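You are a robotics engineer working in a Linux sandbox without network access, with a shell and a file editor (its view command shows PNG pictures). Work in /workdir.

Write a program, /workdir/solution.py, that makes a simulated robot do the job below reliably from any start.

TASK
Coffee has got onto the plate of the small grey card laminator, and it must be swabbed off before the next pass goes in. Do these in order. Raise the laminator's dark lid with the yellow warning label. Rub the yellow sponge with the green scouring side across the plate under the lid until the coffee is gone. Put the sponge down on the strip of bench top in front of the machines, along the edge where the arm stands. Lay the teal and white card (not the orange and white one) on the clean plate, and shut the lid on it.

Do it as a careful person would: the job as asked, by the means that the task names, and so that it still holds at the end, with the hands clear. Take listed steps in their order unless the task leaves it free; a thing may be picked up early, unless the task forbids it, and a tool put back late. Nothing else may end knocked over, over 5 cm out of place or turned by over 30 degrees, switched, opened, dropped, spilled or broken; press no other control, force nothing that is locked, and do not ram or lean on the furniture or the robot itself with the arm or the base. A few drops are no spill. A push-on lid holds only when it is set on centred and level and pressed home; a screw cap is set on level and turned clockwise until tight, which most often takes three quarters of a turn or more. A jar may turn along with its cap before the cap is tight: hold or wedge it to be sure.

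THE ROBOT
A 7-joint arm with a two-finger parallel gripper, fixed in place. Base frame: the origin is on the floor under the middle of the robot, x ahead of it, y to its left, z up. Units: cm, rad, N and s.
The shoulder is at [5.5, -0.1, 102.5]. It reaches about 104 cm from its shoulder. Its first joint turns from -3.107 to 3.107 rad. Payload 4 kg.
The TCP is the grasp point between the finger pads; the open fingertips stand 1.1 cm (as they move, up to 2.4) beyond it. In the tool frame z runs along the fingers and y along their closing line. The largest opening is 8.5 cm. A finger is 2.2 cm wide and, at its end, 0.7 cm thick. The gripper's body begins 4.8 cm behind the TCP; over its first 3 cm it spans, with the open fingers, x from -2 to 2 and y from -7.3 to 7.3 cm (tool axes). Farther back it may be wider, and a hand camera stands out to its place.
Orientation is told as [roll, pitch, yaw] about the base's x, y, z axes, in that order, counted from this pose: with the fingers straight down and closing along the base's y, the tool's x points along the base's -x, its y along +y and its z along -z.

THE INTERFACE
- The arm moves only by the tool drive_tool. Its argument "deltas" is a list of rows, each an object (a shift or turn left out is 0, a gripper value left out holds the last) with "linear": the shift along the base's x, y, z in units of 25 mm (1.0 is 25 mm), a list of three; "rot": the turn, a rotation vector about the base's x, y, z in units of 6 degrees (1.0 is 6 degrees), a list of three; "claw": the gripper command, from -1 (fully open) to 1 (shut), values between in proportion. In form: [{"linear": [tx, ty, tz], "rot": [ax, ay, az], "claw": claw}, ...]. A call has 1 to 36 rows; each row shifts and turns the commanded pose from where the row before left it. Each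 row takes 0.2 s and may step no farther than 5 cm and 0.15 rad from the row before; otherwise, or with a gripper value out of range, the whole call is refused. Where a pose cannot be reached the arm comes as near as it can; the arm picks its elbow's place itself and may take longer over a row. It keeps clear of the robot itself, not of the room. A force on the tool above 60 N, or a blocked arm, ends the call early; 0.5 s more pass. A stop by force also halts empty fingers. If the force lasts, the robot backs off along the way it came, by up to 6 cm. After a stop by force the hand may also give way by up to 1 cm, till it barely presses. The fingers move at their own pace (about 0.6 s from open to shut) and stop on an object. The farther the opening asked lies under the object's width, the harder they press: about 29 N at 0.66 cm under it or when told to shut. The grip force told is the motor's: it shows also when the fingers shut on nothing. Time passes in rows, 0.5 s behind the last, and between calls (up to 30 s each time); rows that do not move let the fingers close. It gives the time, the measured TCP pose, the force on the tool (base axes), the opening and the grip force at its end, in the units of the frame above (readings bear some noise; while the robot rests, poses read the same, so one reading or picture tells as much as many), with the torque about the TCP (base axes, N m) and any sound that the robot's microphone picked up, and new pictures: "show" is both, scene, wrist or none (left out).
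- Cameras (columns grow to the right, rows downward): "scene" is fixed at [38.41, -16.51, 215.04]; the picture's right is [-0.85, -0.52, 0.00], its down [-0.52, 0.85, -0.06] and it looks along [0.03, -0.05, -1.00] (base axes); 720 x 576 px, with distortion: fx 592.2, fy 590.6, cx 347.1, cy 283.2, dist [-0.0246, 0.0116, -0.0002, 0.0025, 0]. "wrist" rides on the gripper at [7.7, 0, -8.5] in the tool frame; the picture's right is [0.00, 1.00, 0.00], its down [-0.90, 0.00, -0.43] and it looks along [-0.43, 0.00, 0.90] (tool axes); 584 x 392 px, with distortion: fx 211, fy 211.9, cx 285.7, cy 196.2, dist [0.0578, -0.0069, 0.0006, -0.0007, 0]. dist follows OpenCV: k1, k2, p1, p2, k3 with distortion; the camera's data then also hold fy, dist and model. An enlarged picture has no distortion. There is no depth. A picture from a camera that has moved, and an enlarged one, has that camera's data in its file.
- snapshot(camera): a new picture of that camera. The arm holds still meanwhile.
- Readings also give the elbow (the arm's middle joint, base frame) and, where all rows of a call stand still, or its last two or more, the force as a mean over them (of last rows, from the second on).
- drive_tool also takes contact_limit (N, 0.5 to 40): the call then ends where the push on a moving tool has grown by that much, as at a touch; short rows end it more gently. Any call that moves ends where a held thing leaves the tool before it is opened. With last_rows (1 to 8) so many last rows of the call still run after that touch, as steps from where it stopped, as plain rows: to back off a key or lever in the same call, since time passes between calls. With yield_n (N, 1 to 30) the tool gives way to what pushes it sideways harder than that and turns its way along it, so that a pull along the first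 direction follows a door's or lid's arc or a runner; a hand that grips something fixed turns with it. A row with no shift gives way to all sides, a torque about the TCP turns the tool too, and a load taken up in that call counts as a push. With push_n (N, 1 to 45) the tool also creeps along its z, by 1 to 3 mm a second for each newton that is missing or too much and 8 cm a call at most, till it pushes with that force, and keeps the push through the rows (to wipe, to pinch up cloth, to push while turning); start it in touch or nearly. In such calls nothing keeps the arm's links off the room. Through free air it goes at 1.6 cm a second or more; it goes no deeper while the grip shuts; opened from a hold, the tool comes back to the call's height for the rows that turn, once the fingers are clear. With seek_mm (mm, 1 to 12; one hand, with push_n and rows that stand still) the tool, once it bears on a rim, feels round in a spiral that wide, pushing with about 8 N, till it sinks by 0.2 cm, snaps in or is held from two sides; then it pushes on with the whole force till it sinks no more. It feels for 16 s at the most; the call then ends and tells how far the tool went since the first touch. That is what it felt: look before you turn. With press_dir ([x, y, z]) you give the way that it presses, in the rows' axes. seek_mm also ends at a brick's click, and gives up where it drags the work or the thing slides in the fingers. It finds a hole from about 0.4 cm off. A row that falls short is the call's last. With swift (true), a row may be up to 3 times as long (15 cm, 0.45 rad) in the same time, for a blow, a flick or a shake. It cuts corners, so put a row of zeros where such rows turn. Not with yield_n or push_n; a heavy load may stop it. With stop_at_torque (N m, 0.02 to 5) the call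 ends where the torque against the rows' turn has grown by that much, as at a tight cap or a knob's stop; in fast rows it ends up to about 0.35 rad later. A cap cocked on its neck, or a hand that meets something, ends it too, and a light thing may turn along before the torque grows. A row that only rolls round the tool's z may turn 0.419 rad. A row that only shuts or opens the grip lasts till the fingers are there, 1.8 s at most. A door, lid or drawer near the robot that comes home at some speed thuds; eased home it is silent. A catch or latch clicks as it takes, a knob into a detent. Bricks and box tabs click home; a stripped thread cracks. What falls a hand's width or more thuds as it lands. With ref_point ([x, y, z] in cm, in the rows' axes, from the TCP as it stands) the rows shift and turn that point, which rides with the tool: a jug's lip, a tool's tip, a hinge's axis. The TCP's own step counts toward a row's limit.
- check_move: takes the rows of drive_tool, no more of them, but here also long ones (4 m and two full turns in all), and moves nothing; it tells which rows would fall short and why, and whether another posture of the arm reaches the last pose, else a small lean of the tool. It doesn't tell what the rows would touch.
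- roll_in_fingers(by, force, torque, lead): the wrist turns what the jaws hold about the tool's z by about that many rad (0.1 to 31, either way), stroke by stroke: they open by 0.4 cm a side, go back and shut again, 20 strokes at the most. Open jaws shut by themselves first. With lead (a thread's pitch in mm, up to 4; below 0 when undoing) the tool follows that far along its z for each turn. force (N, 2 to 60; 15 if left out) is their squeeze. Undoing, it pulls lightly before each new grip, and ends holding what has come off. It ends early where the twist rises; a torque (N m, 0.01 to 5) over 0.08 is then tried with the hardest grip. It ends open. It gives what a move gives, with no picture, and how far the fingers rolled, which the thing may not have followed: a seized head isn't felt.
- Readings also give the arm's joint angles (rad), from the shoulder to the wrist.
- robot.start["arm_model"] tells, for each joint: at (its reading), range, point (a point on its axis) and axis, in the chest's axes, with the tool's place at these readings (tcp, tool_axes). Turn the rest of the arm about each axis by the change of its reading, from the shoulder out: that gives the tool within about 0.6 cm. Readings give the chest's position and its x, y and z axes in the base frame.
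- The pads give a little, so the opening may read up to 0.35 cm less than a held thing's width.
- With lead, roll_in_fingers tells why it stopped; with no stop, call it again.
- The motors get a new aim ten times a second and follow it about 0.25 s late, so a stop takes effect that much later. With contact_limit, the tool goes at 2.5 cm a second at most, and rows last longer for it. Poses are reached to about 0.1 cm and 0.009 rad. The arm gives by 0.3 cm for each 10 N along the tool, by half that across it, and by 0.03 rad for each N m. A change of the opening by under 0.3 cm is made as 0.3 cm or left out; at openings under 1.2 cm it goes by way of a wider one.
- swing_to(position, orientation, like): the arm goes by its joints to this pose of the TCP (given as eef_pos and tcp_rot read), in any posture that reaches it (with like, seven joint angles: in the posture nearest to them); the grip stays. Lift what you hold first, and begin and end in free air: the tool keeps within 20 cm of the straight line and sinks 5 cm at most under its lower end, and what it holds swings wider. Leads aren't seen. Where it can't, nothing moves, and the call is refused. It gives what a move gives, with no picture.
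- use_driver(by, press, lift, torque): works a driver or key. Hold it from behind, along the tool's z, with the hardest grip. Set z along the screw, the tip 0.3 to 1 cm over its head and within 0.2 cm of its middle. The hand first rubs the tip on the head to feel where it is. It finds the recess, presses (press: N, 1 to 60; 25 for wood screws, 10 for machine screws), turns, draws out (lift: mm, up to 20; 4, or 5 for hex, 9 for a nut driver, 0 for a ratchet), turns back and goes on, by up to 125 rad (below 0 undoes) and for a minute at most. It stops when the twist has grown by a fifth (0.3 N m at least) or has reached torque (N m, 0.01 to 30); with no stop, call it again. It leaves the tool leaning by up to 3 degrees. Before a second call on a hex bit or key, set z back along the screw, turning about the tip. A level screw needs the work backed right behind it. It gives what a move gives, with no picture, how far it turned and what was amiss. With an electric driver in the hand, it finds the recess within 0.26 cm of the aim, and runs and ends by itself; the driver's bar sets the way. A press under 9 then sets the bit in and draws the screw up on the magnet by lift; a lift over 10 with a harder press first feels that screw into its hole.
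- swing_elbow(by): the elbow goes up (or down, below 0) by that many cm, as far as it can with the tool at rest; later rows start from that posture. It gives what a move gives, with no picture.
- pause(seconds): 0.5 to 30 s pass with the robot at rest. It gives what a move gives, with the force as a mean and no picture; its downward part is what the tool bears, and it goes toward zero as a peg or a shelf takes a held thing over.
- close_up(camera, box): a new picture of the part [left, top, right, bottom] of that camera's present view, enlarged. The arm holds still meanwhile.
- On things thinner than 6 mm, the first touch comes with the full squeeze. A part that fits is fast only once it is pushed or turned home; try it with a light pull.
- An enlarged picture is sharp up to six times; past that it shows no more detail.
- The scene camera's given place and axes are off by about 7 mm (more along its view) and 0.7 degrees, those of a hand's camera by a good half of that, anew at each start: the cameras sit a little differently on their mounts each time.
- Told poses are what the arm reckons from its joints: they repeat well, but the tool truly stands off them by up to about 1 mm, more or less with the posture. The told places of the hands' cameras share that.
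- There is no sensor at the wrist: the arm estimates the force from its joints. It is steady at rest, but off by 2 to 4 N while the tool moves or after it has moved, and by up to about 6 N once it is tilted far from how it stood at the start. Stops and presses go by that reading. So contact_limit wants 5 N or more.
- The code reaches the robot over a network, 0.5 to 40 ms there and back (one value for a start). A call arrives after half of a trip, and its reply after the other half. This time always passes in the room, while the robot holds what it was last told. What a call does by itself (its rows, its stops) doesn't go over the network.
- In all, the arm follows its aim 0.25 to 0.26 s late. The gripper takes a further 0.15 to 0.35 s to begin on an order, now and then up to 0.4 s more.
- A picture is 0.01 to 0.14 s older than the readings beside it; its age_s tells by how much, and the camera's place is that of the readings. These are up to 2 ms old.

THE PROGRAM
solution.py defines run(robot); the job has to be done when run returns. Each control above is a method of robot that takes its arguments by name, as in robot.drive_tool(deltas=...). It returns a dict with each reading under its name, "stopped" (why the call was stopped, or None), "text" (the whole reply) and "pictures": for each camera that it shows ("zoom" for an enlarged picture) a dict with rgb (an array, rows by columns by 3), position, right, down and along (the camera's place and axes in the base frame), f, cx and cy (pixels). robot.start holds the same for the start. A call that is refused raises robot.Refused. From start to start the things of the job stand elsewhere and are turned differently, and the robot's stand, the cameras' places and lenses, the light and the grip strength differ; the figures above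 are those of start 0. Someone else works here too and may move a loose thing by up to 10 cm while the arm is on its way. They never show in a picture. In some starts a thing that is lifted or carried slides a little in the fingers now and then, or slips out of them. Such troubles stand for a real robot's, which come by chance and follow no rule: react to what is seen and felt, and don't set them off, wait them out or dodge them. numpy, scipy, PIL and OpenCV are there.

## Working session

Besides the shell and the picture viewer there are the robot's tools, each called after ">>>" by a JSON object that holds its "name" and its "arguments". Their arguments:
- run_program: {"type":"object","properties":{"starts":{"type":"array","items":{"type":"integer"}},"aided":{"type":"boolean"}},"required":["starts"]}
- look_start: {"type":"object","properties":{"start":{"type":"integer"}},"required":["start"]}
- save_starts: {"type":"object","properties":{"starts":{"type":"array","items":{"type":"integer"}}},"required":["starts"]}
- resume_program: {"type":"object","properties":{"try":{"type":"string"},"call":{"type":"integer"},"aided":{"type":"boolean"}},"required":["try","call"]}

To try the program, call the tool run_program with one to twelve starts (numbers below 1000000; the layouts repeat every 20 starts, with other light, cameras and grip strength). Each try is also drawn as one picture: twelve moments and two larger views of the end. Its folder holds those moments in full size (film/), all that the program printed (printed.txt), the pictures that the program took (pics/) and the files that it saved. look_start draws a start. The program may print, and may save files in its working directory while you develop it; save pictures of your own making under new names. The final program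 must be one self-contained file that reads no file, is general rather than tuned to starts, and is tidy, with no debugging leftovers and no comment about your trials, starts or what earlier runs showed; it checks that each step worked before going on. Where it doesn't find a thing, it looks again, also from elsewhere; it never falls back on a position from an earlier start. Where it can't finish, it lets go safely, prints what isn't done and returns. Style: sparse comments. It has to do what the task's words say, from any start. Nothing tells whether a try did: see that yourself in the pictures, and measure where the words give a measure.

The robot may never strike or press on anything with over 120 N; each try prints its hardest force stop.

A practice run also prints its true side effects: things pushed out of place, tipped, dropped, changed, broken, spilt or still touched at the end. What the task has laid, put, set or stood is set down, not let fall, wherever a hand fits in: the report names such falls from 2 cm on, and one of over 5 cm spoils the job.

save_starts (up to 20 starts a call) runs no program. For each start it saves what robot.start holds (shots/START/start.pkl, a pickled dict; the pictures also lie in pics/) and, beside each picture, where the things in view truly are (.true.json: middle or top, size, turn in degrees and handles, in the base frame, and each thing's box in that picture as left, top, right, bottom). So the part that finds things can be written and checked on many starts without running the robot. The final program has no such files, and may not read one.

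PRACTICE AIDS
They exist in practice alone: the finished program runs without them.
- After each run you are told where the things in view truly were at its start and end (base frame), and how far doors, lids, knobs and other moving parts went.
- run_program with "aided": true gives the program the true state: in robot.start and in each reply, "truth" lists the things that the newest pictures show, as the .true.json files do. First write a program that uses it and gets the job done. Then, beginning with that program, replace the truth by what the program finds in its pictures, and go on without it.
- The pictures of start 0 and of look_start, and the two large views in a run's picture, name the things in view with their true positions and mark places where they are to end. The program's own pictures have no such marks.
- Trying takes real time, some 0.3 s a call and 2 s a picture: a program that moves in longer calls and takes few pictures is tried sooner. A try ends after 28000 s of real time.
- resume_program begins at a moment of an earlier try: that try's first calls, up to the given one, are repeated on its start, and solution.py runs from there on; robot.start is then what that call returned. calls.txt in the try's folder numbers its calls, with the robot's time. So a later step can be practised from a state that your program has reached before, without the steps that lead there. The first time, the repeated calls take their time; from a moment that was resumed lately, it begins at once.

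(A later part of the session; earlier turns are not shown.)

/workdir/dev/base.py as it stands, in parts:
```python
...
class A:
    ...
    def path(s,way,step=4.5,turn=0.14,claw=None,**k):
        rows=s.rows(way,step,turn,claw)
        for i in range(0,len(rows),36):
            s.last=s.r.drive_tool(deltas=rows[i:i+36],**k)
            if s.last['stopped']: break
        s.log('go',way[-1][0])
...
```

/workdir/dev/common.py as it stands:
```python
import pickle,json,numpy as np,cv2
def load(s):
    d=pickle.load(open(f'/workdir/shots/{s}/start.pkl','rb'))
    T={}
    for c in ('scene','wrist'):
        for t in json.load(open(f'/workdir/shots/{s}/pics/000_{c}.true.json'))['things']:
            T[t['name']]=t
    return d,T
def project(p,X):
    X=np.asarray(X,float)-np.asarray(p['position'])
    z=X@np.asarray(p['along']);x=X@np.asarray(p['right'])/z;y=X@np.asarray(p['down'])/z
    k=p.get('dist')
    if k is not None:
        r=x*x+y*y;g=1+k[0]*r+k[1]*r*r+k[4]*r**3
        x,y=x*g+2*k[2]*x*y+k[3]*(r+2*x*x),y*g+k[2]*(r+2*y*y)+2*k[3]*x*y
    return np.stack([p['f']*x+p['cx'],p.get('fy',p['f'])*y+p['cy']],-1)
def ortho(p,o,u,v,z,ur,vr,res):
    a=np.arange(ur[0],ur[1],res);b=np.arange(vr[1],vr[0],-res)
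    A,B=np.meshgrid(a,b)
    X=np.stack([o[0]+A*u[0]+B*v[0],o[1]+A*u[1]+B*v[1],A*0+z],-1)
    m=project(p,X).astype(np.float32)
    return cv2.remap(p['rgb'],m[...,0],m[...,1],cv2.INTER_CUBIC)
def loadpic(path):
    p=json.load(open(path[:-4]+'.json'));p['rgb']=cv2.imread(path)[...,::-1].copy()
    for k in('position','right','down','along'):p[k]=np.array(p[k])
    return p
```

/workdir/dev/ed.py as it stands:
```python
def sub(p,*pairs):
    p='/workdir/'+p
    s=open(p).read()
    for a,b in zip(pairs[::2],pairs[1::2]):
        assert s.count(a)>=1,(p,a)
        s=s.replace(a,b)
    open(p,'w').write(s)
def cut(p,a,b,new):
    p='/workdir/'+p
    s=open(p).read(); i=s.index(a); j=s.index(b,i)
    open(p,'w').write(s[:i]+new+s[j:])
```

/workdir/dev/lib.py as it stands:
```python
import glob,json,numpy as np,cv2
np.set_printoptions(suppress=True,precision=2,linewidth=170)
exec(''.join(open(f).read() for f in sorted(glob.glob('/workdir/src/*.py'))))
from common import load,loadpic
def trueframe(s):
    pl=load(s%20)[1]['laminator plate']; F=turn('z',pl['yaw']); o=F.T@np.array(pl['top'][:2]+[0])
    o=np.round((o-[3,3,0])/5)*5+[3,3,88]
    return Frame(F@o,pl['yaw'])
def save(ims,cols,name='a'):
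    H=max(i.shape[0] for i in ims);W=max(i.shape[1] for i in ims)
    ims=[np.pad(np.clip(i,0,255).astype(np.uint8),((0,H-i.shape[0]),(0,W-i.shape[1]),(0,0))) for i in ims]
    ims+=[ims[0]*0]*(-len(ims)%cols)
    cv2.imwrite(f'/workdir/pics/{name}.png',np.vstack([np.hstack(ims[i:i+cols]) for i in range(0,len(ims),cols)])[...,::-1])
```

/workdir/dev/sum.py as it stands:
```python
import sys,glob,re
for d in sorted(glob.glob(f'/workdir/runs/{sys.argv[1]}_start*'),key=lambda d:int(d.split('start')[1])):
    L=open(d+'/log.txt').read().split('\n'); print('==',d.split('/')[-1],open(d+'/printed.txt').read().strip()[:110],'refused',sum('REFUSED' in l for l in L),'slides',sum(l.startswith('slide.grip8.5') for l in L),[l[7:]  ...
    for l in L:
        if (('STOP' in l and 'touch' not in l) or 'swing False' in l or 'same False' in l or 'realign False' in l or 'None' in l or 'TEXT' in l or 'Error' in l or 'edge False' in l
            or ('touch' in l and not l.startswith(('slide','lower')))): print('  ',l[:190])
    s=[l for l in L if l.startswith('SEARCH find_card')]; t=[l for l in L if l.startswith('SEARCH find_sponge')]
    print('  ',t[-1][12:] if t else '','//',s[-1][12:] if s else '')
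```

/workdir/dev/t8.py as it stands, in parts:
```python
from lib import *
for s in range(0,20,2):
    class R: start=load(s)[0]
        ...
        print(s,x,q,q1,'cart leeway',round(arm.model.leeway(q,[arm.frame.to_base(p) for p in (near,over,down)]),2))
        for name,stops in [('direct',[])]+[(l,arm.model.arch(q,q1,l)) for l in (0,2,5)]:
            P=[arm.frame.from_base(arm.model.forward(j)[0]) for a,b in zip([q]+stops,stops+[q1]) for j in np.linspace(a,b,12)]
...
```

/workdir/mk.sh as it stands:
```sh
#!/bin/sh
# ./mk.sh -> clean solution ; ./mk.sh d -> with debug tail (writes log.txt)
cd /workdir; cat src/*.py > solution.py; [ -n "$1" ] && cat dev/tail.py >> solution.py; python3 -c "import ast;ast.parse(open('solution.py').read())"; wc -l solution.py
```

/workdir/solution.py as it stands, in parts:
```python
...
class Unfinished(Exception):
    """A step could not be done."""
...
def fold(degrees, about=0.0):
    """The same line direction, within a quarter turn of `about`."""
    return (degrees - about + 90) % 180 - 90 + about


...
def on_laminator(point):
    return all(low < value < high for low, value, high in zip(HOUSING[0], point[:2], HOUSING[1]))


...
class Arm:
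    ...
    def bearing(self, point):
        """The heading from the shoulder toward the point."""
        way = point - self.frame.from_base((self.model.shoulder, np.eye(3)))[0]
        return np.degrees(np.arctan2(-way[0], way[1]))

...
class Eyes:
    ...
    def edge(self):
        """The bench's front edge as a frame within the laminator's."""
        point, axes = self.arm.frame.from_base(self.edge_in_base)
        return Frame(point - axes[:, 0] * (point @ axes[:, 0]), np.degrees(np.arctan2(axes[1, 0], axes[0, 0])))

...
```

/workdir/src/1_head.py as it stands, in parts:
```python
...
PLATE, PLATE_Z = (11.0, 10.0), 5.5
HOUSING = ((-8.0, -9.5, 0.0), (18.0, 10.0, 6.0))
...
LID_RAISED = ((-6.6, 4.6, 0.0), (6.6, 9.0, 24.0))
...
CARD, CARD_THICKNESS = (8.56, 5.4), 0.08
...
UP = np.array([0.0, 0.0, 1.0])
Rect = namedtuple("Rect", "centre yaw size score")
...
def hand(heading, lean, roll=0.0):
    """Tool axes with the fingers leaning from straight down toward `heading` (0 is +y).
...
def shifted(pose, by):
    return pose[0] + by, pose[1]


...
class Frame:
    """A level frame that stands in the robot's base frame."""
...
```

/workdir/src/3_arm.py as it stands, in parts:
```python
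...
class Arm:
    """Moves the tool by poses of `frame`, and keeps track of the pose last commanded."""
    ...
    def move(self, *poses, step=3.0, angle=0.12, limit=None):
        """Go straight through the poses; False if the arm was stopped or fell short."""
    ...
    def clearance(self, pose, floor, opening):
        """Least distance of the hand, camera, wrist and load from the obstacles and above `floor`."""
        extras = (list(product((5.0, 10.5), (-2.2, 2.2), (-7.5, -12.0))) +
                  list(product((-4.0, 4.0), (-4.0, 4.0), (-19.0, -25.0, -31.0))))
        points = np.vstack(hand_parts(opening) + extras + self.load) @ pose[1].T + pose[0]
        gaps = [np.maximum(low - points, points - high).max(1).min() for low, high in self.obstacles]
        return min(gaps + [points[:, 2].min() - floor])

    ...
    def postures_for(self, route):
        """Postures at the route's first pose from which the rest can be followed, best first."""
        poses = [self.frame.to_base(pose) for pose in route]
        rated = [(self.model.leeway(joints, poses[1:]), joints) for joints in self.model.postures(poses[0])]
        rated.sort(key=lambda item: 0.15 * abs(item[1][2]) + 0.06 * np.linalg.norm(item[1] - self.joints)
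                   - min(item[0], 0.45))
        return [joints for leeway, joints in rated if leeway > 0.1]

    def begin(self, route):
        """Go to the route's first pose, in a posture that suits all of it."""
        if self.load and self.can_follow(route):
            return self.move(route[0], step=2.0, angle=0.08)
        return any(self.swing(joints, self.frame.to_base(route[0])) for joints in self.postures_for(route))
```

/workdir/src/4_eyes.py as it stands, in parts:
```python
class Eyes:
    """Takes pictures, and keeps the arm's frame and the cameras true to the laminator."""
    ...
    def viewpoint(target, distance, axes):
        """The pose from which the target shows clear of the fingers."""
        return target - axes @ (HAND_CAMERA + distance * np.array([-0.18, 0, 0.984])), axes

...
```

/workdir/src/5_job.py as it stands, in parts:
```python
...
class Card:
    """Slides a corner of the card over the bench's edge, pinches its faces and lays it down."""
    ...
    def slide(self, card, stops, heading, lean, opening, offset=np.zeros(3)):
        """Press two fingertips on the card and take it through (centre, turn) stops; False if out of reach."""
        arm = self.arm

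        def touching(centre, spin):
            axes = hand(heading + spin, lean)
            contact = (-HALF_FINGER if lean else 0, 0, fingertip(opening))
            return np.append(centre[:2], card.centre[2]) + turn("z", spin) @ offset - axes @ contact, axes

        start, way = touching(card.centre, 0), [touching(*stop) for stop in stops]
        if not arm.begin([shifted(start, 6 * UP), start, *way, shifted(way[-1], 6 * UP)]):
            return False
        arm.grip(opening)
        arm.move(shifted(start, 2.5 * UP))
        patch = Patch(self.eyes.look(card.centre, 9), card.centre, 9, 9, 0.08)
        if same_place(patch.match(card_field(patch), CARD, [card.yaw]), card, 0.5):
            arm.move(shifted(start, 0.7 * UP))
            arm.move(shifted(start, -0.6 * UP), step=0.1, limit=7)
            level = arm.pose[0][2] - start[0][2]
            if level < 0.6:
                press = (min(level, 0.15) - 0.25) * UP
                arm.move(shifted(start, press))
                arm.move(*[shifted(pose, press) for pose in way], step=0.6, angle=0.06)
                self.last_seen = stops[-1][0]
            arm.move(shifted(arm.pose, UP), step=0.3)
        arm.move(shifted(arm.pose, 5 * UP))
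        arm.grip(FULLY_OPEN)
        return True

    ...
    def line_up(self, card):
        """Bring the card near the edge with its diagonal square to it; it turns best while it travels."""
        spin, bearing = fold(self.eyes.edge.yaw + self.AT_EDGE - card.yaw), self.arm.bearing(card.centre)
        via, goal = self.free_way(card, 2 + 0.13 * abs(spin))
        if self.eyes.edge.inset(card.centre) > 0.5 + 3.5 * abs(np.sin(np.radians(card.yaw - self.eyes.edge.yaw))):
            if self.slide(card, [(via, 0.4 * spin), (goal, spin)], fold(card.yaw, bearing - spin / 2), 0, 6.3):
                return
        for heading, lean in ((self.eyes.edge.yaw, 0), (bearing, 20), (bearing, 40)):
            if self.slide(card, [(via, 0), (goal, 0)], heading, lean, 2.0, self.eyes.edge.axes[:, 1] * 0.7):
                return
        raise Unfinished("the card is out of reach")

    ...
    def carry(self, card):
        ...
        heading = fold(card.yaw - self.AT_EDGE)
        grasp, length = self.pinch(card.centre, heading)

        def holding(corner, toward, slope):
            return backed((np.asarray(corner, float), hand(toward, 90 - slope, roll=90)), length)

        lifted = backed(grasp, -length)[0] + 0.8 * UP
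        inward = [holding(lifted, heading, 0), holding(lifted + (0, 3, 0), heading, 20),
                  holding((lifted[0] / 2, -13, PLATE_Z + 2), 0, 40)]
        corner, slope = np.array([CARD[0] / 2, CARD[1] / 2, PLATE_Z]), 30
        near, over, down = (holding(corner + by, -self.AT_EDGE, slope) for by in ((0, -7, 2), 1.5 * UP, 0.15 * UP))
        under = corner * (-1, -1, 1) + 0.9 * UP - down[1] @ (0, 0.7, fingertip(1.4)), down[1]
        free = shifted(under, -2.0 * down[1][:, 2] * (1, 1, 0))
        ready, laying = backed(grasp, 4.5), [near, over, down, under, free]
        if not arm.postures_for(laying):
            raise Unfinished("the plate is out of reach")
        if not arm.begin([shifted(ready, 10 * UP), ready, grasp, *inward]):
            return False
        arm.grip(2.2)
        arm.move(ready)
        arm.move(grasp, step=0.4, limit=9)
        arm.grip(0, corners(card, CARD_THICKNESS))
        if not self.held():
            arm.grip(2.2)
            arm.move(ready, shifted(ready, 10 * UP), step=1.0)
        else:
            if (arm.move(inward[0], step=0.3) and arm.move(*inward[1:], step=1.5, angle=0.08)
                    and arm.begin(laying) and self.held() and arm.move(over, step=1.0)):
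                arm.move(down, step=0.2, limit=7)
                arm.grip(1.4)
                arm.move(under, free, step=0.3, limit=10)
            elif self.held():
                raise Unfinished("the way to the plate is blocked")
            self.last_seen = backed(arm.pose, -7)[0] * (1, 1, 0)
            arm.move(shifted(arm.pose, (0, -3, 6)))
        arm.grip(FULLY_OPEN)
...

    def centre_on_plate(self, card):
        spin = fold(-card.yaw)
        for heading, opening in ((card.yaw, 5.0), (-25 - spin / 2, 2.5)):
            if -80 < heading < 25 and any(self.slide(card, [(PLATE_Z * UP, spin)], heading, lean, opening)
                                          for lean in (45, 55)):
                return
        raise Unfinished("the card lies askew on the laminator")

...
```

>>> {"name": "run_program", "arguments": {"starts": [20,21,25,26,27,32], "aided": true}}

```text
start 20: the program ran to its end; ended at 328 s after 194 calls; force stops 0; side effects: none; picture: runs/020_start20/film.png
truly, at the start (base frame, cm): card laminator hot lid middle [24.8, -71.5, 94.9], turned to -0.0 degrees (shut 0.0, open 95.0); sponge middle [16.3, -43.6, 89.6]; binding bench front top [72.5, 12.4, 88.0], turned -135.0 degrees; archive pass middle [5.4, -49.3, 88.0], turned 176.0 degrees; laminator plate top [24.7, -71.4, 93.5], turned -135.0 degrees; shelf card middle [-5.3, -65.4, 88.0], turned -144.0 degrees
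truly, at the end (base frame, cm): card laminator hot lid middle [24.8, -71.5, 94.9], turned to -0.0 degrees (shut 0.0, open 95.0); sponge middle [18.9, -41.1, 89.6]; binding bench front top [72.5, 12.4, 88.0], turned -135.0 degrees; laminator plate top [24.7, -71.4, 93.5], turned -135.0 degrees; card laminator power switch middle [9.8, -72.7, 91.0], slid to 0.0 (shut 0.0, open 1.2); staple cartridge middle [32.9, -25.8, 88.9], turned -133.0 degrees; card laminator start key middle [14.0, -77.9, 93.8], slid to -0.0 (shut 0.0, open 0.2); shelf card middle [-5.3, -65.4, 88.0], turned -144.0 degrees; card laminator middle [21.5, -75.3, 91.8], turned -135.0 degrees
truly, parts that move: card laminator hot lid turns from 0 (shut) to 95 (open) degrees: -0 at the start, -0 to 93.5 on the way, -0 at the end; card laminator power switch slides from 0 (shut) to 12 (open) mm: 0 at the start, 0 to 0 on the way, 0 at the end; card laminator start key slides from 0 (shut) to 2 (open) mm: -0 at the start, -0 to -0 on the way, -0 at the end; cover drawer slides from 0 (shut) to 343 (open) mm: 0 at the start, 0 to 0 on the way, 0 at the end; electric stapler magazine cover turns from 0 (shut) to 95 (open) degrees: -0 at the start, -0 to -0 on the way, -0 at the end; pencil drawer slides from 0 (shut) to 343 (open) mm: 0 at the start, 0 to 0 on the way, 0 at the end; electric stapler staple key slides from 0 (shut) to 2 (open) mm: -0 at the start, -0 to -0 on the way, -0 at the end
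The job is done.

start 21: the program ran to its end; ended at 300 s after 175 calls; force stops 0; side effects: none; picture: runs/020_start21/film.png
truly, at the start (base frame, cm): card laminator hot lid middle [21.3, -68.0, 94.9], turned to -0.0 degrees (shut 0.0, open 95.0); sponge middle [13.7, -36.2, 89.6]; binding bench front top [68.9, 15.9, 88.0], turned -135.0 degrees; archive pass middle [8.2, -53.6, 88.0], turned -106.0 degrees; laminator plate top [21.2, -67.9, 93.5], turned -135.0 degrees; shelf card middle [-8.8, -61.9, 88.0], turned -144.0 degrees; card laminator power switch middle [6.3, -69.1, 91.0], slid to 0.0 (shut 0.0, open 1.2)
truly, at the end (base frame, cm): card laminator hot lid middle [21.3, -67.9, 94.9], turned to -0.0 degrees (shut 0.0, open 95.0); sponge middle [13.4, -40.0, 89.6]; binding bench front top [68.9, 15.9, 88.0], turned -135.0 degrees; laminator plate top [21.2, -67.9, 93.5], turned -135.0 degrees; card laminator power switch middle [6.3, -69.1, 91.0], slid to 0.0 (shut 0.0, open 1.2); shelf card middle [-8.8, -61.9, 88.0], turned -144.0 degrees; card laminator start key middle [10.5, -74.4, 93.8], slid to -0.0 (shut 0.0, open 0.2); card laminator middle [18.0, -71.8, 91.8], turned -135.0 degrees; staple cartridge middle [29.3, -22.3, 88.9], turned -133.0 degrees
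truly, parts that move: card laminator hot lid turns from 0 (shut) to 95 (open) degrees: -0 at the start, -0 to 93.2 on the way, -0 at the end; card laminator power switch slides from 0 (shut) to 12 (open) mm: 0 at the start, 0 to 0 on the way, 0 at the end; card laminator start key slides from 0 (shut) to 2 (open) mm: -0 at the start, -0 to -0 on the way, -0 at the end; cover drawer slides from 0 (shut) to 343 (open) mm: 0 at the start, 0 to 0 on the way, 0 at the end; electric stapler magazine cover turns from 0 (shut) to 95 (open) degrees: -0 at the start, -0 to -0 on the way, -0 at the end; pencil drawer slides from 0 (shut) to 343 (open) mm: 0 at the start, 0 to 0 on the way, 0 at the end; electric stapler staple key slides from 0 (shut) to 2 (open) mm: -0 at the start, -0 to -0 on the way, -0 at the end
The job is done.

start 25: the program ran to its end; ended at 336 s after 192 calls; force stops 0; side effects: none; picture: runs/020_start25/film.png
truly, at the start (base frame, cm): card laminator hot lid middle [24.8, -71.5, 94.9], turned to -0.0 degrees (shut 0.0, open 95.0); sponge middle [20.0, -41.2, 89.6]; binding bench front top [72.5, 12.4, 88.0], turned -135.0 degrees; archive pass middle [1.4, -54.7, 88.0], turned 179.0 degrees; laminator plate top [24.8, -71.4, 93.5], turned -135.0 degrees; staple cartridge middle [32.9, -25.8, 88.9], turned -133.0 degrees; electric stapler staple key middle [62.9, -38.9, 100.8], slid to -0.0 (shut 0.0, open 0.2); cancelling perforator lever middle [78.0, -20.0, 122.0], turned to -0.0 degrees (shut 0.0, open 52.0)
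truly, at the end (base frame, cm): card laminator hot lid middle [24.8, -71.5, 94.9], turned to -0.0 degrees (shut 0.0, open 95.0); sponge middle [16.8, -43.4, 89.6]; binding bench front top [72.5, 12.4, 88.0], turned -135.0 degrees; laminator plate top [24.8, -71.4, 93.5], turned -135.0 degrees; card laminator power switch middle [9.9, -72.6, 91.0], slid to 0.0 (shut 0.0, open 1.2); shelf card middle [-5.3, -65.4, 88.0], turned -144.0 degrees; card laminator start key middle [14.0, -77.9, 93.8], slid to -0.0 (shut 0.0, open 0.2); card laminator middle [21.6, -75.3, 91.8], turned -135.0 degrees; staple cartridge middle [32.9, -25.8, 88.9], turned -133.0 degrees
truly, parts that move: card laminator hot lid turns from 0 (shut) to 95 (open) degrees: -0 at the start, -0 to 92.9 on the way, -0 at the end; electric stapler staple key slides from 0 (shut) to 2 (open) mm: -0 at the start, -0 to -0 on the way, -0 at the end; cancelling perforator lever turns from 0 (shut) to 52 (open) degrees: -0 at the start, -0 to -0 on the way, -0 at the end; card laminator power switch slides from 0 (shut) to 12 (open) mm: 0 at the start, 0 to 0 on the way, 0 at the end; card laminator start key slides from 0 (shut) to 2 (open) mm: -0 at the start, -0 to -0 on the way, -0 at the end; electric stapler magazine cover turns from 0 (shut) to 95 (open) degrees: -0 at the start, -0 to -0 on the way, -0 at the end; pencil drawer slides from 0 (shut) to 343 (open) mm: 0 at the start, 0 to 0 on the way, 0 at the end; cover drawer slides from 0 (shut) to 343 (open) mm: 0 at the start, 0 to 0 on the way, 0 at the end
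The job is done.

start 26: the program ran to its end; ended at 324 s after 176 calls; force stops 0; side effects: none; picture: runs/020_start26/film.png
truly, at the start (base frame, cm): card laminator hot lid middle [68.1, -43.0, 94.9], turned to -0.0 degrees (shut 0.0, open 95.0); sponge middle [49.2, -31.7, 89.6]; binding bench front top [42.5, 50.0, 88.0], turned -90.0 degrees; archive pass middle [43.4, -47.6, 88.0], turned -65.0 degrees; laminator plate top [68.0, -43.0, 93.5], turned -90.0 degrees; staple cartridge middle [41.5, -5.0, 88.9], turned -88.0 degrees; cancelling perforator lever middle [69.3, 31.0, 122.0], turned to -0.0 degrees (shut 0.0, open 52.0); electric stapler staple key middle [72.0, 7.0, 100.8], slid to -0.0 (shut 0.0, open 0.2)
truly, at the end (base frame, cm): card laminator hot lid middle [68.1, -43.0, 94.9], turned to -0.0 degrees (shut 0.0, open 95.0); sponge middle [42.7, -30.3, 89.6]; binding bench front top [42.5, 50.0, 88.0], turned -90.0 degrees; laminator plate top [68.0, -43.0, 93.5], turned -90.0 degrees; card laminator power switch middle [58.3, -54.4, 91.0], slid to 0.0 (shut 0.0, open 1.2); shelf card middle [42.5, -60.0, 88.0], turned -99.0 degrees; card laminator start key middle [65.0, -55.2, 93.8], slid to -0.0 (shut 0.0, open 0.2); card laminator middle [68.5, -48.0, 91.8], turned -90.0 degrees; staple cartridge middle [41.5, -5.0, 88.9], turned -88.0 degrees
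truly, parts that move: card laminator hot lid turns from 0 (shut) to 95 (open) degrees: -0 at the start, -0 to 92.7 on the way, -0 at the end; cancelling perforator lever turns from 0 (shut) to 52 (open) degrees: -0 at the start, -0 to -0 on the way, -0 at the end; electric stapler staple key slides from 0 (shut) to 2 (open) mm: -0 at the start, -0 to -0 on the way, -0 at the end; card laminator power switch slides from 0 (shut) to 12 (open) mm: 0 at the start, 0 to 0 on the way, 0 at the end; card laminator start key slides from 0 (shut) to 2 (open) mm: -0 at the start, -0 to -0 on the way, -0 at the end; cover drawer slides from 0 (shut) to 343 (open) mm: 0 at the start, 0 to 0 on the way, 0 at the end; electric stapler magazine cover turns from 0 (shut) to 95 (open) degrees: -0 at the start, -0 to -0 on the way, -0 at the end; pencil drawer slides from 0 (shut) to 343 (open) mm: 0 at the start, 0 to 0 on the way, 0 at the end
The job is done.

start 27: the program ran to its end; ended at 313 s after 174 calls; force stops 0; side effects: none; picture: runs/020_start27/film.png
truly, at the start (base frame, cm): card laminator hot lid middle [21.3, -75.0, 94.9], turned to -0.0 degrees (shut 0.0, open 95.0); sponge middle [16.1, -51.1, 89.6]; binding bench front top [68.9, 8.9, 88.0], turned -135.0 degrees; archive pass middle [6.9, -54.7, 88.0], turned -166.0 degrees; laminator plate top [21.2, -74.9, 93.5], turned -135.0 degrees; staple cartridge middle [29.4, -29.3, 88.9], turned -133.0 degrees; electric stapler staple key middle [59.4, -42.4, 100.8], slid to -0.0 (shut 0.0, open 0.2); cancelling perforator lever middle [74.4, -23.5, 122.0], turned to -0.0 degrees (shut 0.0, open 52.0)
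truly, at the end (base frame, cm): card laminator hot lid middle [21.3, -75.0, 94.9], turned to -0.0 degrees (shut 0.0, open 95.0); sponge middle [16.5, -43.7, 89.6]; binding bench front top [68.9, 8.9, 88.0], turned -135.0 degrees; laminator plate top [21.2, -74.9, 93.5], turned -135.0 degrees; staple cartridge middle [29.4, -29.3, 88.9], turned -133.0 degrees; card laminator power switch middle [6.3, -76.2, 91.0], slid to 0.0 (shut 0.0, open 1.2); card laminator middle [18.0, -78.8, 91.8], turned -135.0 degrees; card laminator start key middle [10.5, -81.5, 93.8], slid to -0.0 (shut 0.0, open 0.2); shelf card middle [-8.8, -68.9, 88.0], turned -144.0 degrees
truly, parts that move: card laminator hot lid turns from 0 (shut) to 95 (open) degrees: -0 at the start, -0 to 93.1 on the way, -0 at the end; electric stapler staple key slides from 0 (shut) to 2 (open) mm: -0 at the start, -0 to -0 on the way, -0 at the end; cancelling perforator lever turns from 0 (shut) to 52 (open) degrees: -0 at the start, -0 to -0 on the way, -0 at the end; card laminator start key slides from 0 (shut) to 2 (open) mm: -0 at the start, -0 to -0 on the way, -0 at the end; card laminator power switch slides from 0 (shut) to 12 (open) mm: 0 at the start, 0 to 0 on the way, 0 at the end; electric stapler magazine cover turns from 0 (shut) to 95 (open) degrees: -0 at the start, -0 to -0 on the way, -0 at the end; cover drawer slides from 0 (shut) to 343 (open) mm: 0 at the start, 0 to 0 on the way, 0 at the end; pencil drawer slides from 0 (shut) to 343 (open) mm: 0 at the start, 0 to 0 on the way, 0 at the end
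The job is done.

start 32: the program ran to its end; ended at 366 s after 207 calls; force stops 0; side effects: none; picture: runs/020_start32/film.png
truly, at the start (base frame, cm): card laminator hot lid middle [63.1, -43.0, 94.9], turned to -0.0 degrees (shut 0.0, open 95.0); sponge middle [33.6, -13.8, 89.6]; binding bench front top [37.5, 50.0, 88.0], turned -90.0 degrees; archive pass middle [32.8, -42.7, 88.0], turned -97.0 degrees; laminator plate top [63.0, -43.0, 93.5], turned -90.0 degrees; staple cartridge middle [36.5, -5.0, 88.9], turned -88.0 degrees; electric stapler staple key middle [67.0, 7.0, 100.8], slid to -0.0 (shut 0.0, open 0.2); electric stapler middle [62.0, -4.0, 94.2], turned -90.0 degrees; cancelling perforator lever middle [64.3, 31.0, 122.0], turned to -0.0 degrees (shut 0.0, open 52.0); electric stapler magazine cover middle [72.1, -4.0, 92.8], turned to -0.0 degrees (shut 0.0, open 95.0)
truly, at the end (base frame, cm): card laminator hot lid middle [63.1, -43.0, 94.9], turned to -0.0 degrees (shut 0.0, open 95.0); sponge middle [37.6, -28.5, 89.6]; binding bench front top [37.5, 50.0, 88.0], turned -90.0 degrees; laminator plate top [63.0, -43.0, 93.5], turned -90.0 degrees; card laminator power switch middle [53.3, -54.4, 91.0], slid to 0.0 (shut 0.0, open 1.2); shelf card middle [37.5, -60.0, 88.0], turned -99.0 degrees; card laminator start key middle [60.0, -55.2, 93.8], slid to -0.0 (shut 0.0, open 0.2); staple cartridge middle [36.5, -5.0, 88.9], turned -88.0 degrees; card laminator middle [63.5, -48.0, 91.8], turned -90.0 degrees
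truly, parts that move: card laminator hot lid turns from 0 (shut) to 95 (open) degrees: -0 at the start, -0 to 92.6 on the way, -0 at the end; electric stapler staple key slides from 0 (shut) to 2 (open) mm: -0 at the start, -0 to -0 on the way, -0 at the end; cancelling perforator lever turns from 0 (shut) to 52 (open) degrees: -0 at the start, -0 to -0 on the way, -0 at the end; electric stapler magazine cover turns from 0 (shut) to 95 (open) degrees: -0 at the start, -0 to -0 on the way, -0 at the end; card laminator power switch slides from 0 (shut) to 12 (open) mm: 0 at the start, 0 to 0 on the way, 0 at the end; card laminator start key slides from 0 (shut) to 2 (open) mm: -0 at the start, -0 to -0 on the way, -0 at the end; cover drawer slides from 0 (shut) to 343 (open) mm: 0 at the start, 0 to 0 on the way, 0 at the end; pencil drawer slides from 0 (shut) to 343 (open) mm: 0 at the start, 0 to 0 on the way, 0 at the end
The job is done.
```

```bash
cd /workdir && python3 dev/sum.py 020; grep -h SURVEY runs/020*/log.txt | cut -c1-200; grep -h LID runs/020*/log.txt | cut -c1-9 | tr '\n' ' '; python3 - <<'EOF'
import json
for s in (0,):
    d=json.load(open(f'/workdir/shots/{s}/pics/000_scene.true.json'))
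    for t in d['things']: print({k:v for k,v in t.items() if k!='box'})
    print({k:v for k,v in d.items() if k!='things'})
EOF
```

```text
== 020_start20 The job is done. refused 0 slides 3 ['0.000']
   sponge [-17.25 -25.67   3.2 ] -60.8 s0.90 | [-17.14 -25.65   1.61] 0.0 t91.2 // card [-0.02 -0.06  5.58] 0.0 s0.96 | [0.02 0.01 5.51] 1.2 t0
== 020_start21 The job is done. refused 0 slides 2 ['0.000']
   sponge [-14.22 -25.37   3.2 ] -58.7 s0.92 | [-14.23 -25.4    1.62] 0.0 t91.2 // card [-0.01  0.2   5.58] -0.5 s0.97 | [-0.12  0.07  5.52] 0.1 t0
== 020_start25 The job is done. refused 0 slides 3 ['0.000']
   sponge [-14.24 -25.47   3.2 ] -58.7 s0.91 | [-14.12 -25.36   1.6 ] 0.0 t91.2 // card [-0.06  0.02  5.58] -0.0 s0.94 | [-0.01  0.15  5.5 ] -0.1 t0
== 020_start26 The job is done. refused 0 slides 2 ['0.000']
   sponge [-12.67 -25.36   3.2 ] -90.0 s0.90 | [-12.6  -25.41   1.54] 0.0 t91.2 // card [0.09 0.09 5.58] 0.0 s0.96 | [ 0.1  -0.06  5.44] 0.2 t0
== 020_start27 The job is done. refused 0 slides 2 ['0.000']
   sponge [-18.6  -25.61   3.2 ] -58.4 s0.92 | [-18.61 -25.63   1.64] 0.0 t91.2 // card [0.27 0.3  5.58] 0.6 s0.96 | [0.23 0.19 5.54] 1.2 t0
== 020_start32 The job is done. refused 5 slides 3 ['0.000']
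    swing False [-20.8  -32.62  20.27] q[-0.88 -0.1   0.02  1.87 -0.18  1.19  0.47] dq0.50 
   sponge [-14.41 -25.53   3.2 ] -59.5 s0.93 | [-14.31 -25.42   1.44] 0.0 t91.2 // card [0.76 0.84 5.58] 1.5 s0.95 | [0.9  0.74 5.34] 2.2 t0
SURVEY [ 24.81 -71.38  87.99] 224.80 mount [ 0.28  0.33 -0.37 -0.66  0.69  0.11] scene [-1.39  0.13  0.01] | [ 0.09 -0.06  5.51] 0.2 t
SURVEY [ 21.26 -68.03  87.98] 224.92 mount [-0.03  0.1   0.75 -0.09 -0.03 -0.24] scene [0.87 0.41 0.02] | [-0.05 -0.14  5.52] 0.1 t
SURVEY [ 24.79 -71.31  88.  ] 225.08 mount [ 0.01 -0.39  0.64 -0.12  0.42 -0.06] scene [0.92 1.26 0.  ] | [0.06 0.08 5.5 ] -0.1 t
SURVEY [ 68.06 -43.    88.06] -90.24 mount [ 0.56 -0.26 -0.2  -0.56  0.42  0.44] scene [ 0.33  1.01 -0.06] | [-0.   -0.06  5.44] 0.2 t
SURVEY [ 21.33 -75.01  87.96] 224.76 mount [-0.53 -0.3  -0.49  0.03  0.31  0.51] scene [-1.95  0.44  0.04] | [ 0.02 -0.17  5.54] 0.2 t
SURVEY [ 62.97 -42.9   88.16] -90.21 mount [ 0.19  0.07 -0.17  0.18 -0.05  0.33] scene [ 1.65  1.58 -0.16] | [0.1  0.03 5.34] 0.2 t
LID -0.29 LID 0.200 LID -0.19 LID -0.09 LID -0.19 LID -0.19 {'name': 'card laminator hot lid', 'centre': [24.8, -71.5, 94.9], 'handles': [[19.4, -66.0, 95.5]], 'moves': 'turns', 'axis': [0.71, 0.71, 0.0], 'pivot': [29.7, -76.4, 95.9], 'now': -0.0, 'shut_open': [0.0, 95.0]}
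{'name': 'sponge', 'centre': [16.3, -43.6, 89.6], 'corners': [[20.9, -46.5, 88.3], [17.3, -38.3, 90.9], [11.8, -40.7, 88.3], [15.4, -48.9, 88.3]], 'top_z': 91.2}
{'name': 'binding bench front', 'top': [72.5, 12.4, 88.0], 'size': [240.0, 13.0], 'yaw': -135.0}
{'name': 'archive pass', 'centre': [5.5, -49.3, 88.0], 'size': [8.6, 5.4, 0.1], 'yaw': 176.0, 'tilt': 0, 'foot_top_z': [88.0, 88.1]}
{'name': 'laminator plate', 'top': [24.8, -71.4, 93.5], 'size': [10.4, 9.0], 'yaw': -135.0}
{'time_s': 0.0}
```

```bash
cd /workdir && cat > /tmp/e7.py <<'EOF'
import sys; sys.path.insert(0,'/workdir/dev')
from ed import *
sub('src/5_job.py','holding((lifted[0] / 2, -13, PLATE_Z + 2), 0, 40)','holding((lifted[0] / 2, -16, PLATE_Z), 0, 40)',
'for by in ((0, -7, 2), 1.5 * UP','for by in ((0, -16, 2), 1.5 * UP','arm.move(over, step=1.0)','arm.move(over, step=2.0)',
'''        if not arm.begin([shifted(start, 6 * UP), start, *way, shifted(way[-1], 6 * UP)]):
            return False
''','''        if (min(arm.clearance(shifted(pose, UP), 0.0, opening) for pose in [start] + way) < 0.4
                or not arm.begin([shifted(start, 6 * UP), start, *way, shifted(way[-1], 6 * UP)])):
            return False
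''')
EOF
python3 /tmp/e7.py; cd dev; sed -i 's/(lifted\[0\] \/ 2, -13, PLATE_Z + 2)/(lifted[0] \/ 2, -16, PLATE_Z)/; s/(0, -7, 2)/(0, -16, 2)/; s/for l in (0,2,5)/for l in (2,5)/; s/range(0,20,2)/(0,2,6,12,14,16)/' t8.py; python3 t8.py
cat > t12.py <<'EOF'
from lib import *
class Stop(Exception): pass
for s in (0,2,12,14,16):
    class R: start=load(s)[0]
    arm=Arm(R); arm.frame=trueframe(s); arm.obstacles=[HOUSING,LID_RAISED]; arm.reply=dict(arm.reply); arm.reply['joint angles']=[-1.5,.5,0,1.5,-.4,.5,.5]
    arm.reply['joint angles']=arm.postures_for([Eyes.viewpoint(np.array([3,0,5.5]),23,hand(-15,48))])[0]
    class E: edge=Frame((0,-31.05,0),0)
    C=Card(arm,E)
    arm.swing_directly=lambda *a: True
    def grip(o): raise Stop
    arm.grip=grip
    old=C.slide; L=[]
    def sl(c,st,h,l,o,*a): L.append((round(h),l,o)); return old(c,st,h,l,o,*a)
    C.slide=sl
    C.free_way=lambda c,l:((c.centre+(-1,-26,0))/2,np.array([-1,-26,0.]))
    out=[]
    for x,y,z,yaw in [(1.5,1.5,5.58,3),(-1,-2,5.58,-10),(0,-7,5.58,0),(2,2.5,5.58,20),(0,0,5.58,60),(0,0,5.58,-45),(0,0,5.58,89),(-1,-14,.08,0),(-1,-12.2,.08,0),(-1,-15,.08,58),(-12,-8,.08,30),(10,-15,.08,-30)]:
        c=Rect(np.array([x,y,z]),yaw,CARD,1)
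        try: (C.centre_on_plate if z>1 else C.line_up)(c)
        except Stop: out.append(str(L[-1]))
        except Unfinished: out.append('FAIL')
    print(s,*out)
EOF
python3 t12.py
```

```text
0 (3, 45, 5.0) (-10, 45, 5.0) (0, 45, 5.0) FAIL (5, 45, 2.5) (-45, 45, 5.0) (20, 55, 2.5) (0, 0, 6.3) (0, 0, 6.3) (-122, 0, 6.3) (0, 0, 2.0) (-30, 0, 6.3)
2 (3, 45, 5.0) (-10, 45, 5.0) (0, 45, 5.0) FAIL (5, 45, 2.5) (-45, 45, 5.0) (20, 55, 2.5) (0, 0, 6.3) (0, 0, 6.3) (-122, 0, 6.3) (0, 0, 2.0) (-49, 20, 2.0)
12 (3, 45, 5.0) (-10, 45, 5.0) (0, 45, 5.0) FAIL (5, 45, 2.5) (-45, 45, 5.0) (20, 55, 2.5) (0, 0, 6.3) (0, 0, 6.3) (-122, 0, 6.3) (0, 0, 2.0) (-30, 0, 6.3)
14 (3, 45, 5.0) (-10, 45, 5.0) (0, 45, 5.0) FAIL (5, 45, 2.5) (-45, 45, 5.0) (20, 55, 2.5) (0, 0, 6.3) (0, 0, 6.3) (-122, 0, 6.3) (0, 0, 2.0) (-30, 0, 6.3)
16 (3, 45, 5.0) (-10, 45, 5.0) (0, 45, 5.0) FAIL (5, 45, 2.5) (-45, 45, 5.0) (20, 55, 2.5) (0, 0, 6.3) FAIL (-122, 0, 6.3) (0, 0, 2.0) (-44, 20, 2.0)Traceback (most recent call last):
  File "/workdir/dev/t8.py", line 14, in <module>
    inward = [holding(lifted, heading, 0), holding(lifted + (0, 3, 0), heading, 20), holding((lifted[0] / 2, -16, PLATE_Z), 0, 40)]
              ~~~~~~~^^^^^^^^^^^^^^^^^^^^
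  File "/workdir/dev/t8.py", line 12, in holding
    return backed((np.asarray(corner, float), hand(toward, 90 - slope, on_side=True)), length)
                                              ~~~~^^^^^^^^^^^^^^^^^^^^^^^^^^^^^^^^^^
TypeError: hand() got an unexpected keyword argument 'on_side'
```

```bash
cd /workdir && cat > /tmp/e8.py <<'EOF'
import sys; sys.path.insert(0,'/workdir/dev')
from ed import *
sub('src/5_job.py','''        if (min(arm.clearance(shifted(pose, UP), 0.0, opening) for pose in [start] + way) < 0.4
''','''        off_the_top = on_laminator(card.centre) * UP
        if (min(arm.clearance(shifted(pose, off_the_top), -1.0, opening) for pose in [start] + way) < 0.4
''',
'''        spin, bearing = fold(self.eyes.edge.yaw + self.AT_EDGE - card.yaw), self.arm.bearing(card.centre)
''','''        edge, bearing = self.eyes.edge, self.arm.bearing(card.centre)
        spin, inset = fold(edge.yaw + self.AT_EDGE - card.yaw), edge.inset(card.centre)
''','if self.eyes.edge.inset(card.centre) > 0.5 + 3.5 * abs(np.sin(np.radians(card.yaw - self.eyes.edge.yaw))):',
'if inset > 0.5 + 3.5 * abs(np.sin(np.radians(card.yaw - edge.yaw))):',
'''        for heading, lean in ((self.eyes.edge.yaw, 0), (bearing, 20), (bearing, 40)):
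            if self.slide(card, [(via, 0), (goal, 0)], heading, lean, 2.0, self.eyes.edge.axes[:, 1] * 0.7):
''','''        offset = edge.axes[:, 1] * (0.7 if inset < 6 else -1.2)
        for heading, lean in ((edge.yaw, 0), (bearing, 20), (bearing, 40), (edge.yaw, 40)):
            if self.slide(card, [(via, 0), (goal, 0)], heading, lean, 2.0, offset):
''')
cut('src/5_job.py','    def centre_on_plate(','        raise Unfinished("the card lies askew','''    def centre_on_plate(self, card):
        spin = fold(-card.yaw)
        holds = [(card.yaw, 5.0)] * int(-80 < card.yaw < 25) + [(-25 - spin / 2, 2.5)]
        for (heading, opening), lean in product(holds, (45, 55, 65)):
            if self.slide(card, [(PLATE_Z * UP, spin)], heading, lean, opening):
                return
''')
EOF
python3 /tmp/e8.py; cd dev; sed -i 's/on_side=True/roll=90/' t8.py; python3 t8.py; python3 t12.py
cat > inject.py <<'EOF'


_run2 = run
def run(robot):
    seed = int(robot.start["pictures"]["scene"]["rgb"].sum()) % 100000
    rng = np.random.default_rng(seed)
    plan = [float(rng.uniform(-17, -12)), float(rng.uniform(-9, -2))] if seed % 2 else [float(rng.uniform(-12, -6))]
    print("drops at", plan)
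    old = Arm.move
    def move(self, *poses, **k):
        import sys
        if sys._getframe(2).f_code.co_name == 'carry' and k.get('step') == 2.0 and plan:
            old(self, shifted(poses[0], (0, plan.pop(0), 0.2)), step=2.0)
            self.grip(4.0); self.grip(0)
            return False
        return old(self, *poses, **k)
    Arm.move = move
    _run2(robot)
EOF
cd ..; ./mk.sh d; cat dev/inject.py >> solution.py
```

```text
0 -2 [-1.9   0.41  0.04  1.91 -1.23  0.85  0.46] [-1.14  0.38  0.    2.15 -1.09 -0.63 -0.94] cart leeway -1.13
    direct [ -1.   -19.91   1.87] [  1.3  -15.65  10.  ] gap -5.31 (2.24 3.80) tilt 52
    2 [ -1.   -19.91   8.72] [  0.72 -15.65  11.34] gap 2.19 (2.24 3.80) tilt 45
    5 [ -1.   -19.91   8.72] [  0.77 -15.65  14.54] gap 2.24 (2.24 3.80) tilt 42
2 -2 [-1.9   0.58  0.18  1.6  -1.17  1.03  0.36] [-1.39  0.45  0.    2.01 -0.84 -0.47 -0.99] cart leeway -0.33
    direct [ -1.   -19.91   2.04] [  1.49 -15.65  10.  ] gap -5.11 (2.24 3.80) tilt 51
    2 [ -1.   -19.91   8.72] [  0.75 -15.65  11.32] gap 2.23 (2.24 3.80) tilt 45
    5 [ -1.   -19.91   8.72] [  0.81 -15.65  14.51] gap 2.24 (2.24 3.80) tilt 43
6 -2 [-1.15  0.5   0.12  1.76 -1.18  0.98  0.43] [-0.53  0.39  0.    2.12 -0.88 -0.54 -1.02] cart leeway -0.69
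    direct [ -1.   -19.91   1.38] [  1.37 -15.65  10.  ] gap -5.87 (2.24 3.80) tilt 53
    2 [ -1.   -19.91   8.72] [  0.76 -15.65  11.32] gap 2.17 (2.24 3.80) tilt 46
    5 [ -1.   -19.91   8.72] [  0.83 -15.65  14.51] gap 2.24 (2.24 3.80) tilt 43
12 -2 [-1.55  0.49 -0.3   1.79 -0.98  0.88  0.39] [-0.61  0.32  0.    2.25 -0.69 -0.55 -1.16] cart leeway -1.28
    direct [ -1.01 -19.9    0.61] [  1.37 -15.58  10.03] gap -6.73 (2.24 3.73) tilt 54
    2 [ -1.   -19.9    8.55] [  0.79 -15.58  11.36] gap 1.83 (2.24 3.73) tilt 48
    5 [ -1.   -19.9    8.72] [  0.87 -15.58  14.57] gap 2.24 (2.24 3.73) tilt 46
14 -2 [-1.29  0.38  0.04  1.96 -1.16  0.96  0.55] [-0.47  0.28  0.    2.32 -0.86 -0.63 -1.11] cart leeway -1.41
    direct [ -1.26 -20.18   0.03] [  1.32 -15.65  10.  ] gap -7.40 (2.24 3.80) tilt 56
    2 [ -1.01 -19.91   8.64] [  0.81 -15.65  11.3 ] gap 1.98 (2.24 3.80) tilt 47
    5 [ -1.   -19.91   8.72] [  0.87 -15.65  14.52] gap 2.24 (2.24 3.80) tilt 45
16 -2 [-1.79  0.53  0.13  1.69 -1.21  0.9   0.34] [-1.22  0.49  0.    1.94 -1.13 -0.55 -0.82] cart leeway -0.39
    direct [ -1.   -19.91   3.63] [  1.44 -15.65  10.  ] gap -3.31 (2.24 3.80) tilt 47
    2 [ -1.   -19.91   8.72] [  0.69 -15.65  11.39] gap 2.24 (2.24 3.80) tilt 43
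    5 [ -1.   -19.91   8.72] [  0.73 -15.65  14.58] gap 2.24 (2.24 3.80) tilt 41
0 (3, 45, 5.0) (-10, 45, 5.0) (0, 45, 5.0) (-15, 65, 2.5) (5, 45, 2.5) (-45, 45, 5.0) (20, 55, 2.5) (0, 0, 6.3) (0, 0, 6.3) (0, 0, 2.0) (-24, 20, 2.0) (-30, 0, 6.3)
2 (3, 45, 5.0) (-10, 45, 5.0) (0, 45, 5.0) (-15, 65, 2.5) (5, 45, 2.5) (-45, 45, 5.0) (20, 55, 2.5) (0, 0, 6.3) (0, 0, 6.3) (0, 0, 2.0) (-32, 20, 2.0) (-49, 20, 2.0)
12 (3, 45, 5.0) (-10, 45, 5.0) (0, 45, 5.0) (-15, 65, 2.5) (5, 45, 2.5) (-45, 45, 5.0) (20, 55, 2.5) (0, 0, 6.3) (0, 0, 6.3) (0, 0, 2.0) (-32, 20, 2.0) (-30, 0, 6.3)
14 (3, 45, 5.0) (-10, 45, 5.0) (0, 45, 5.0) (-15, 65, 2.5) (5, 45, 2.5) (-45, 45, 5.0) (20, 55, 2.5) (0, 0, 6.3) (0, 0, 6.3) (0, 0, 2.0) (-27, 20, 2.0) (-30, 0, 6.3)
16 (3, 45, 5.0) (-10, 45, 5.0) (0, 45, 5.0) (-15, 65, 2.5) (5, 45, 2.5) (-45, 45, 5.0) (20, 55, 2.5) (0, 0, 6.3) (0, 0, 2.0) (0, 0, 2.0) (-26, 20, 2.0) (-44, 20, 2.0)
1263 solution.py
```

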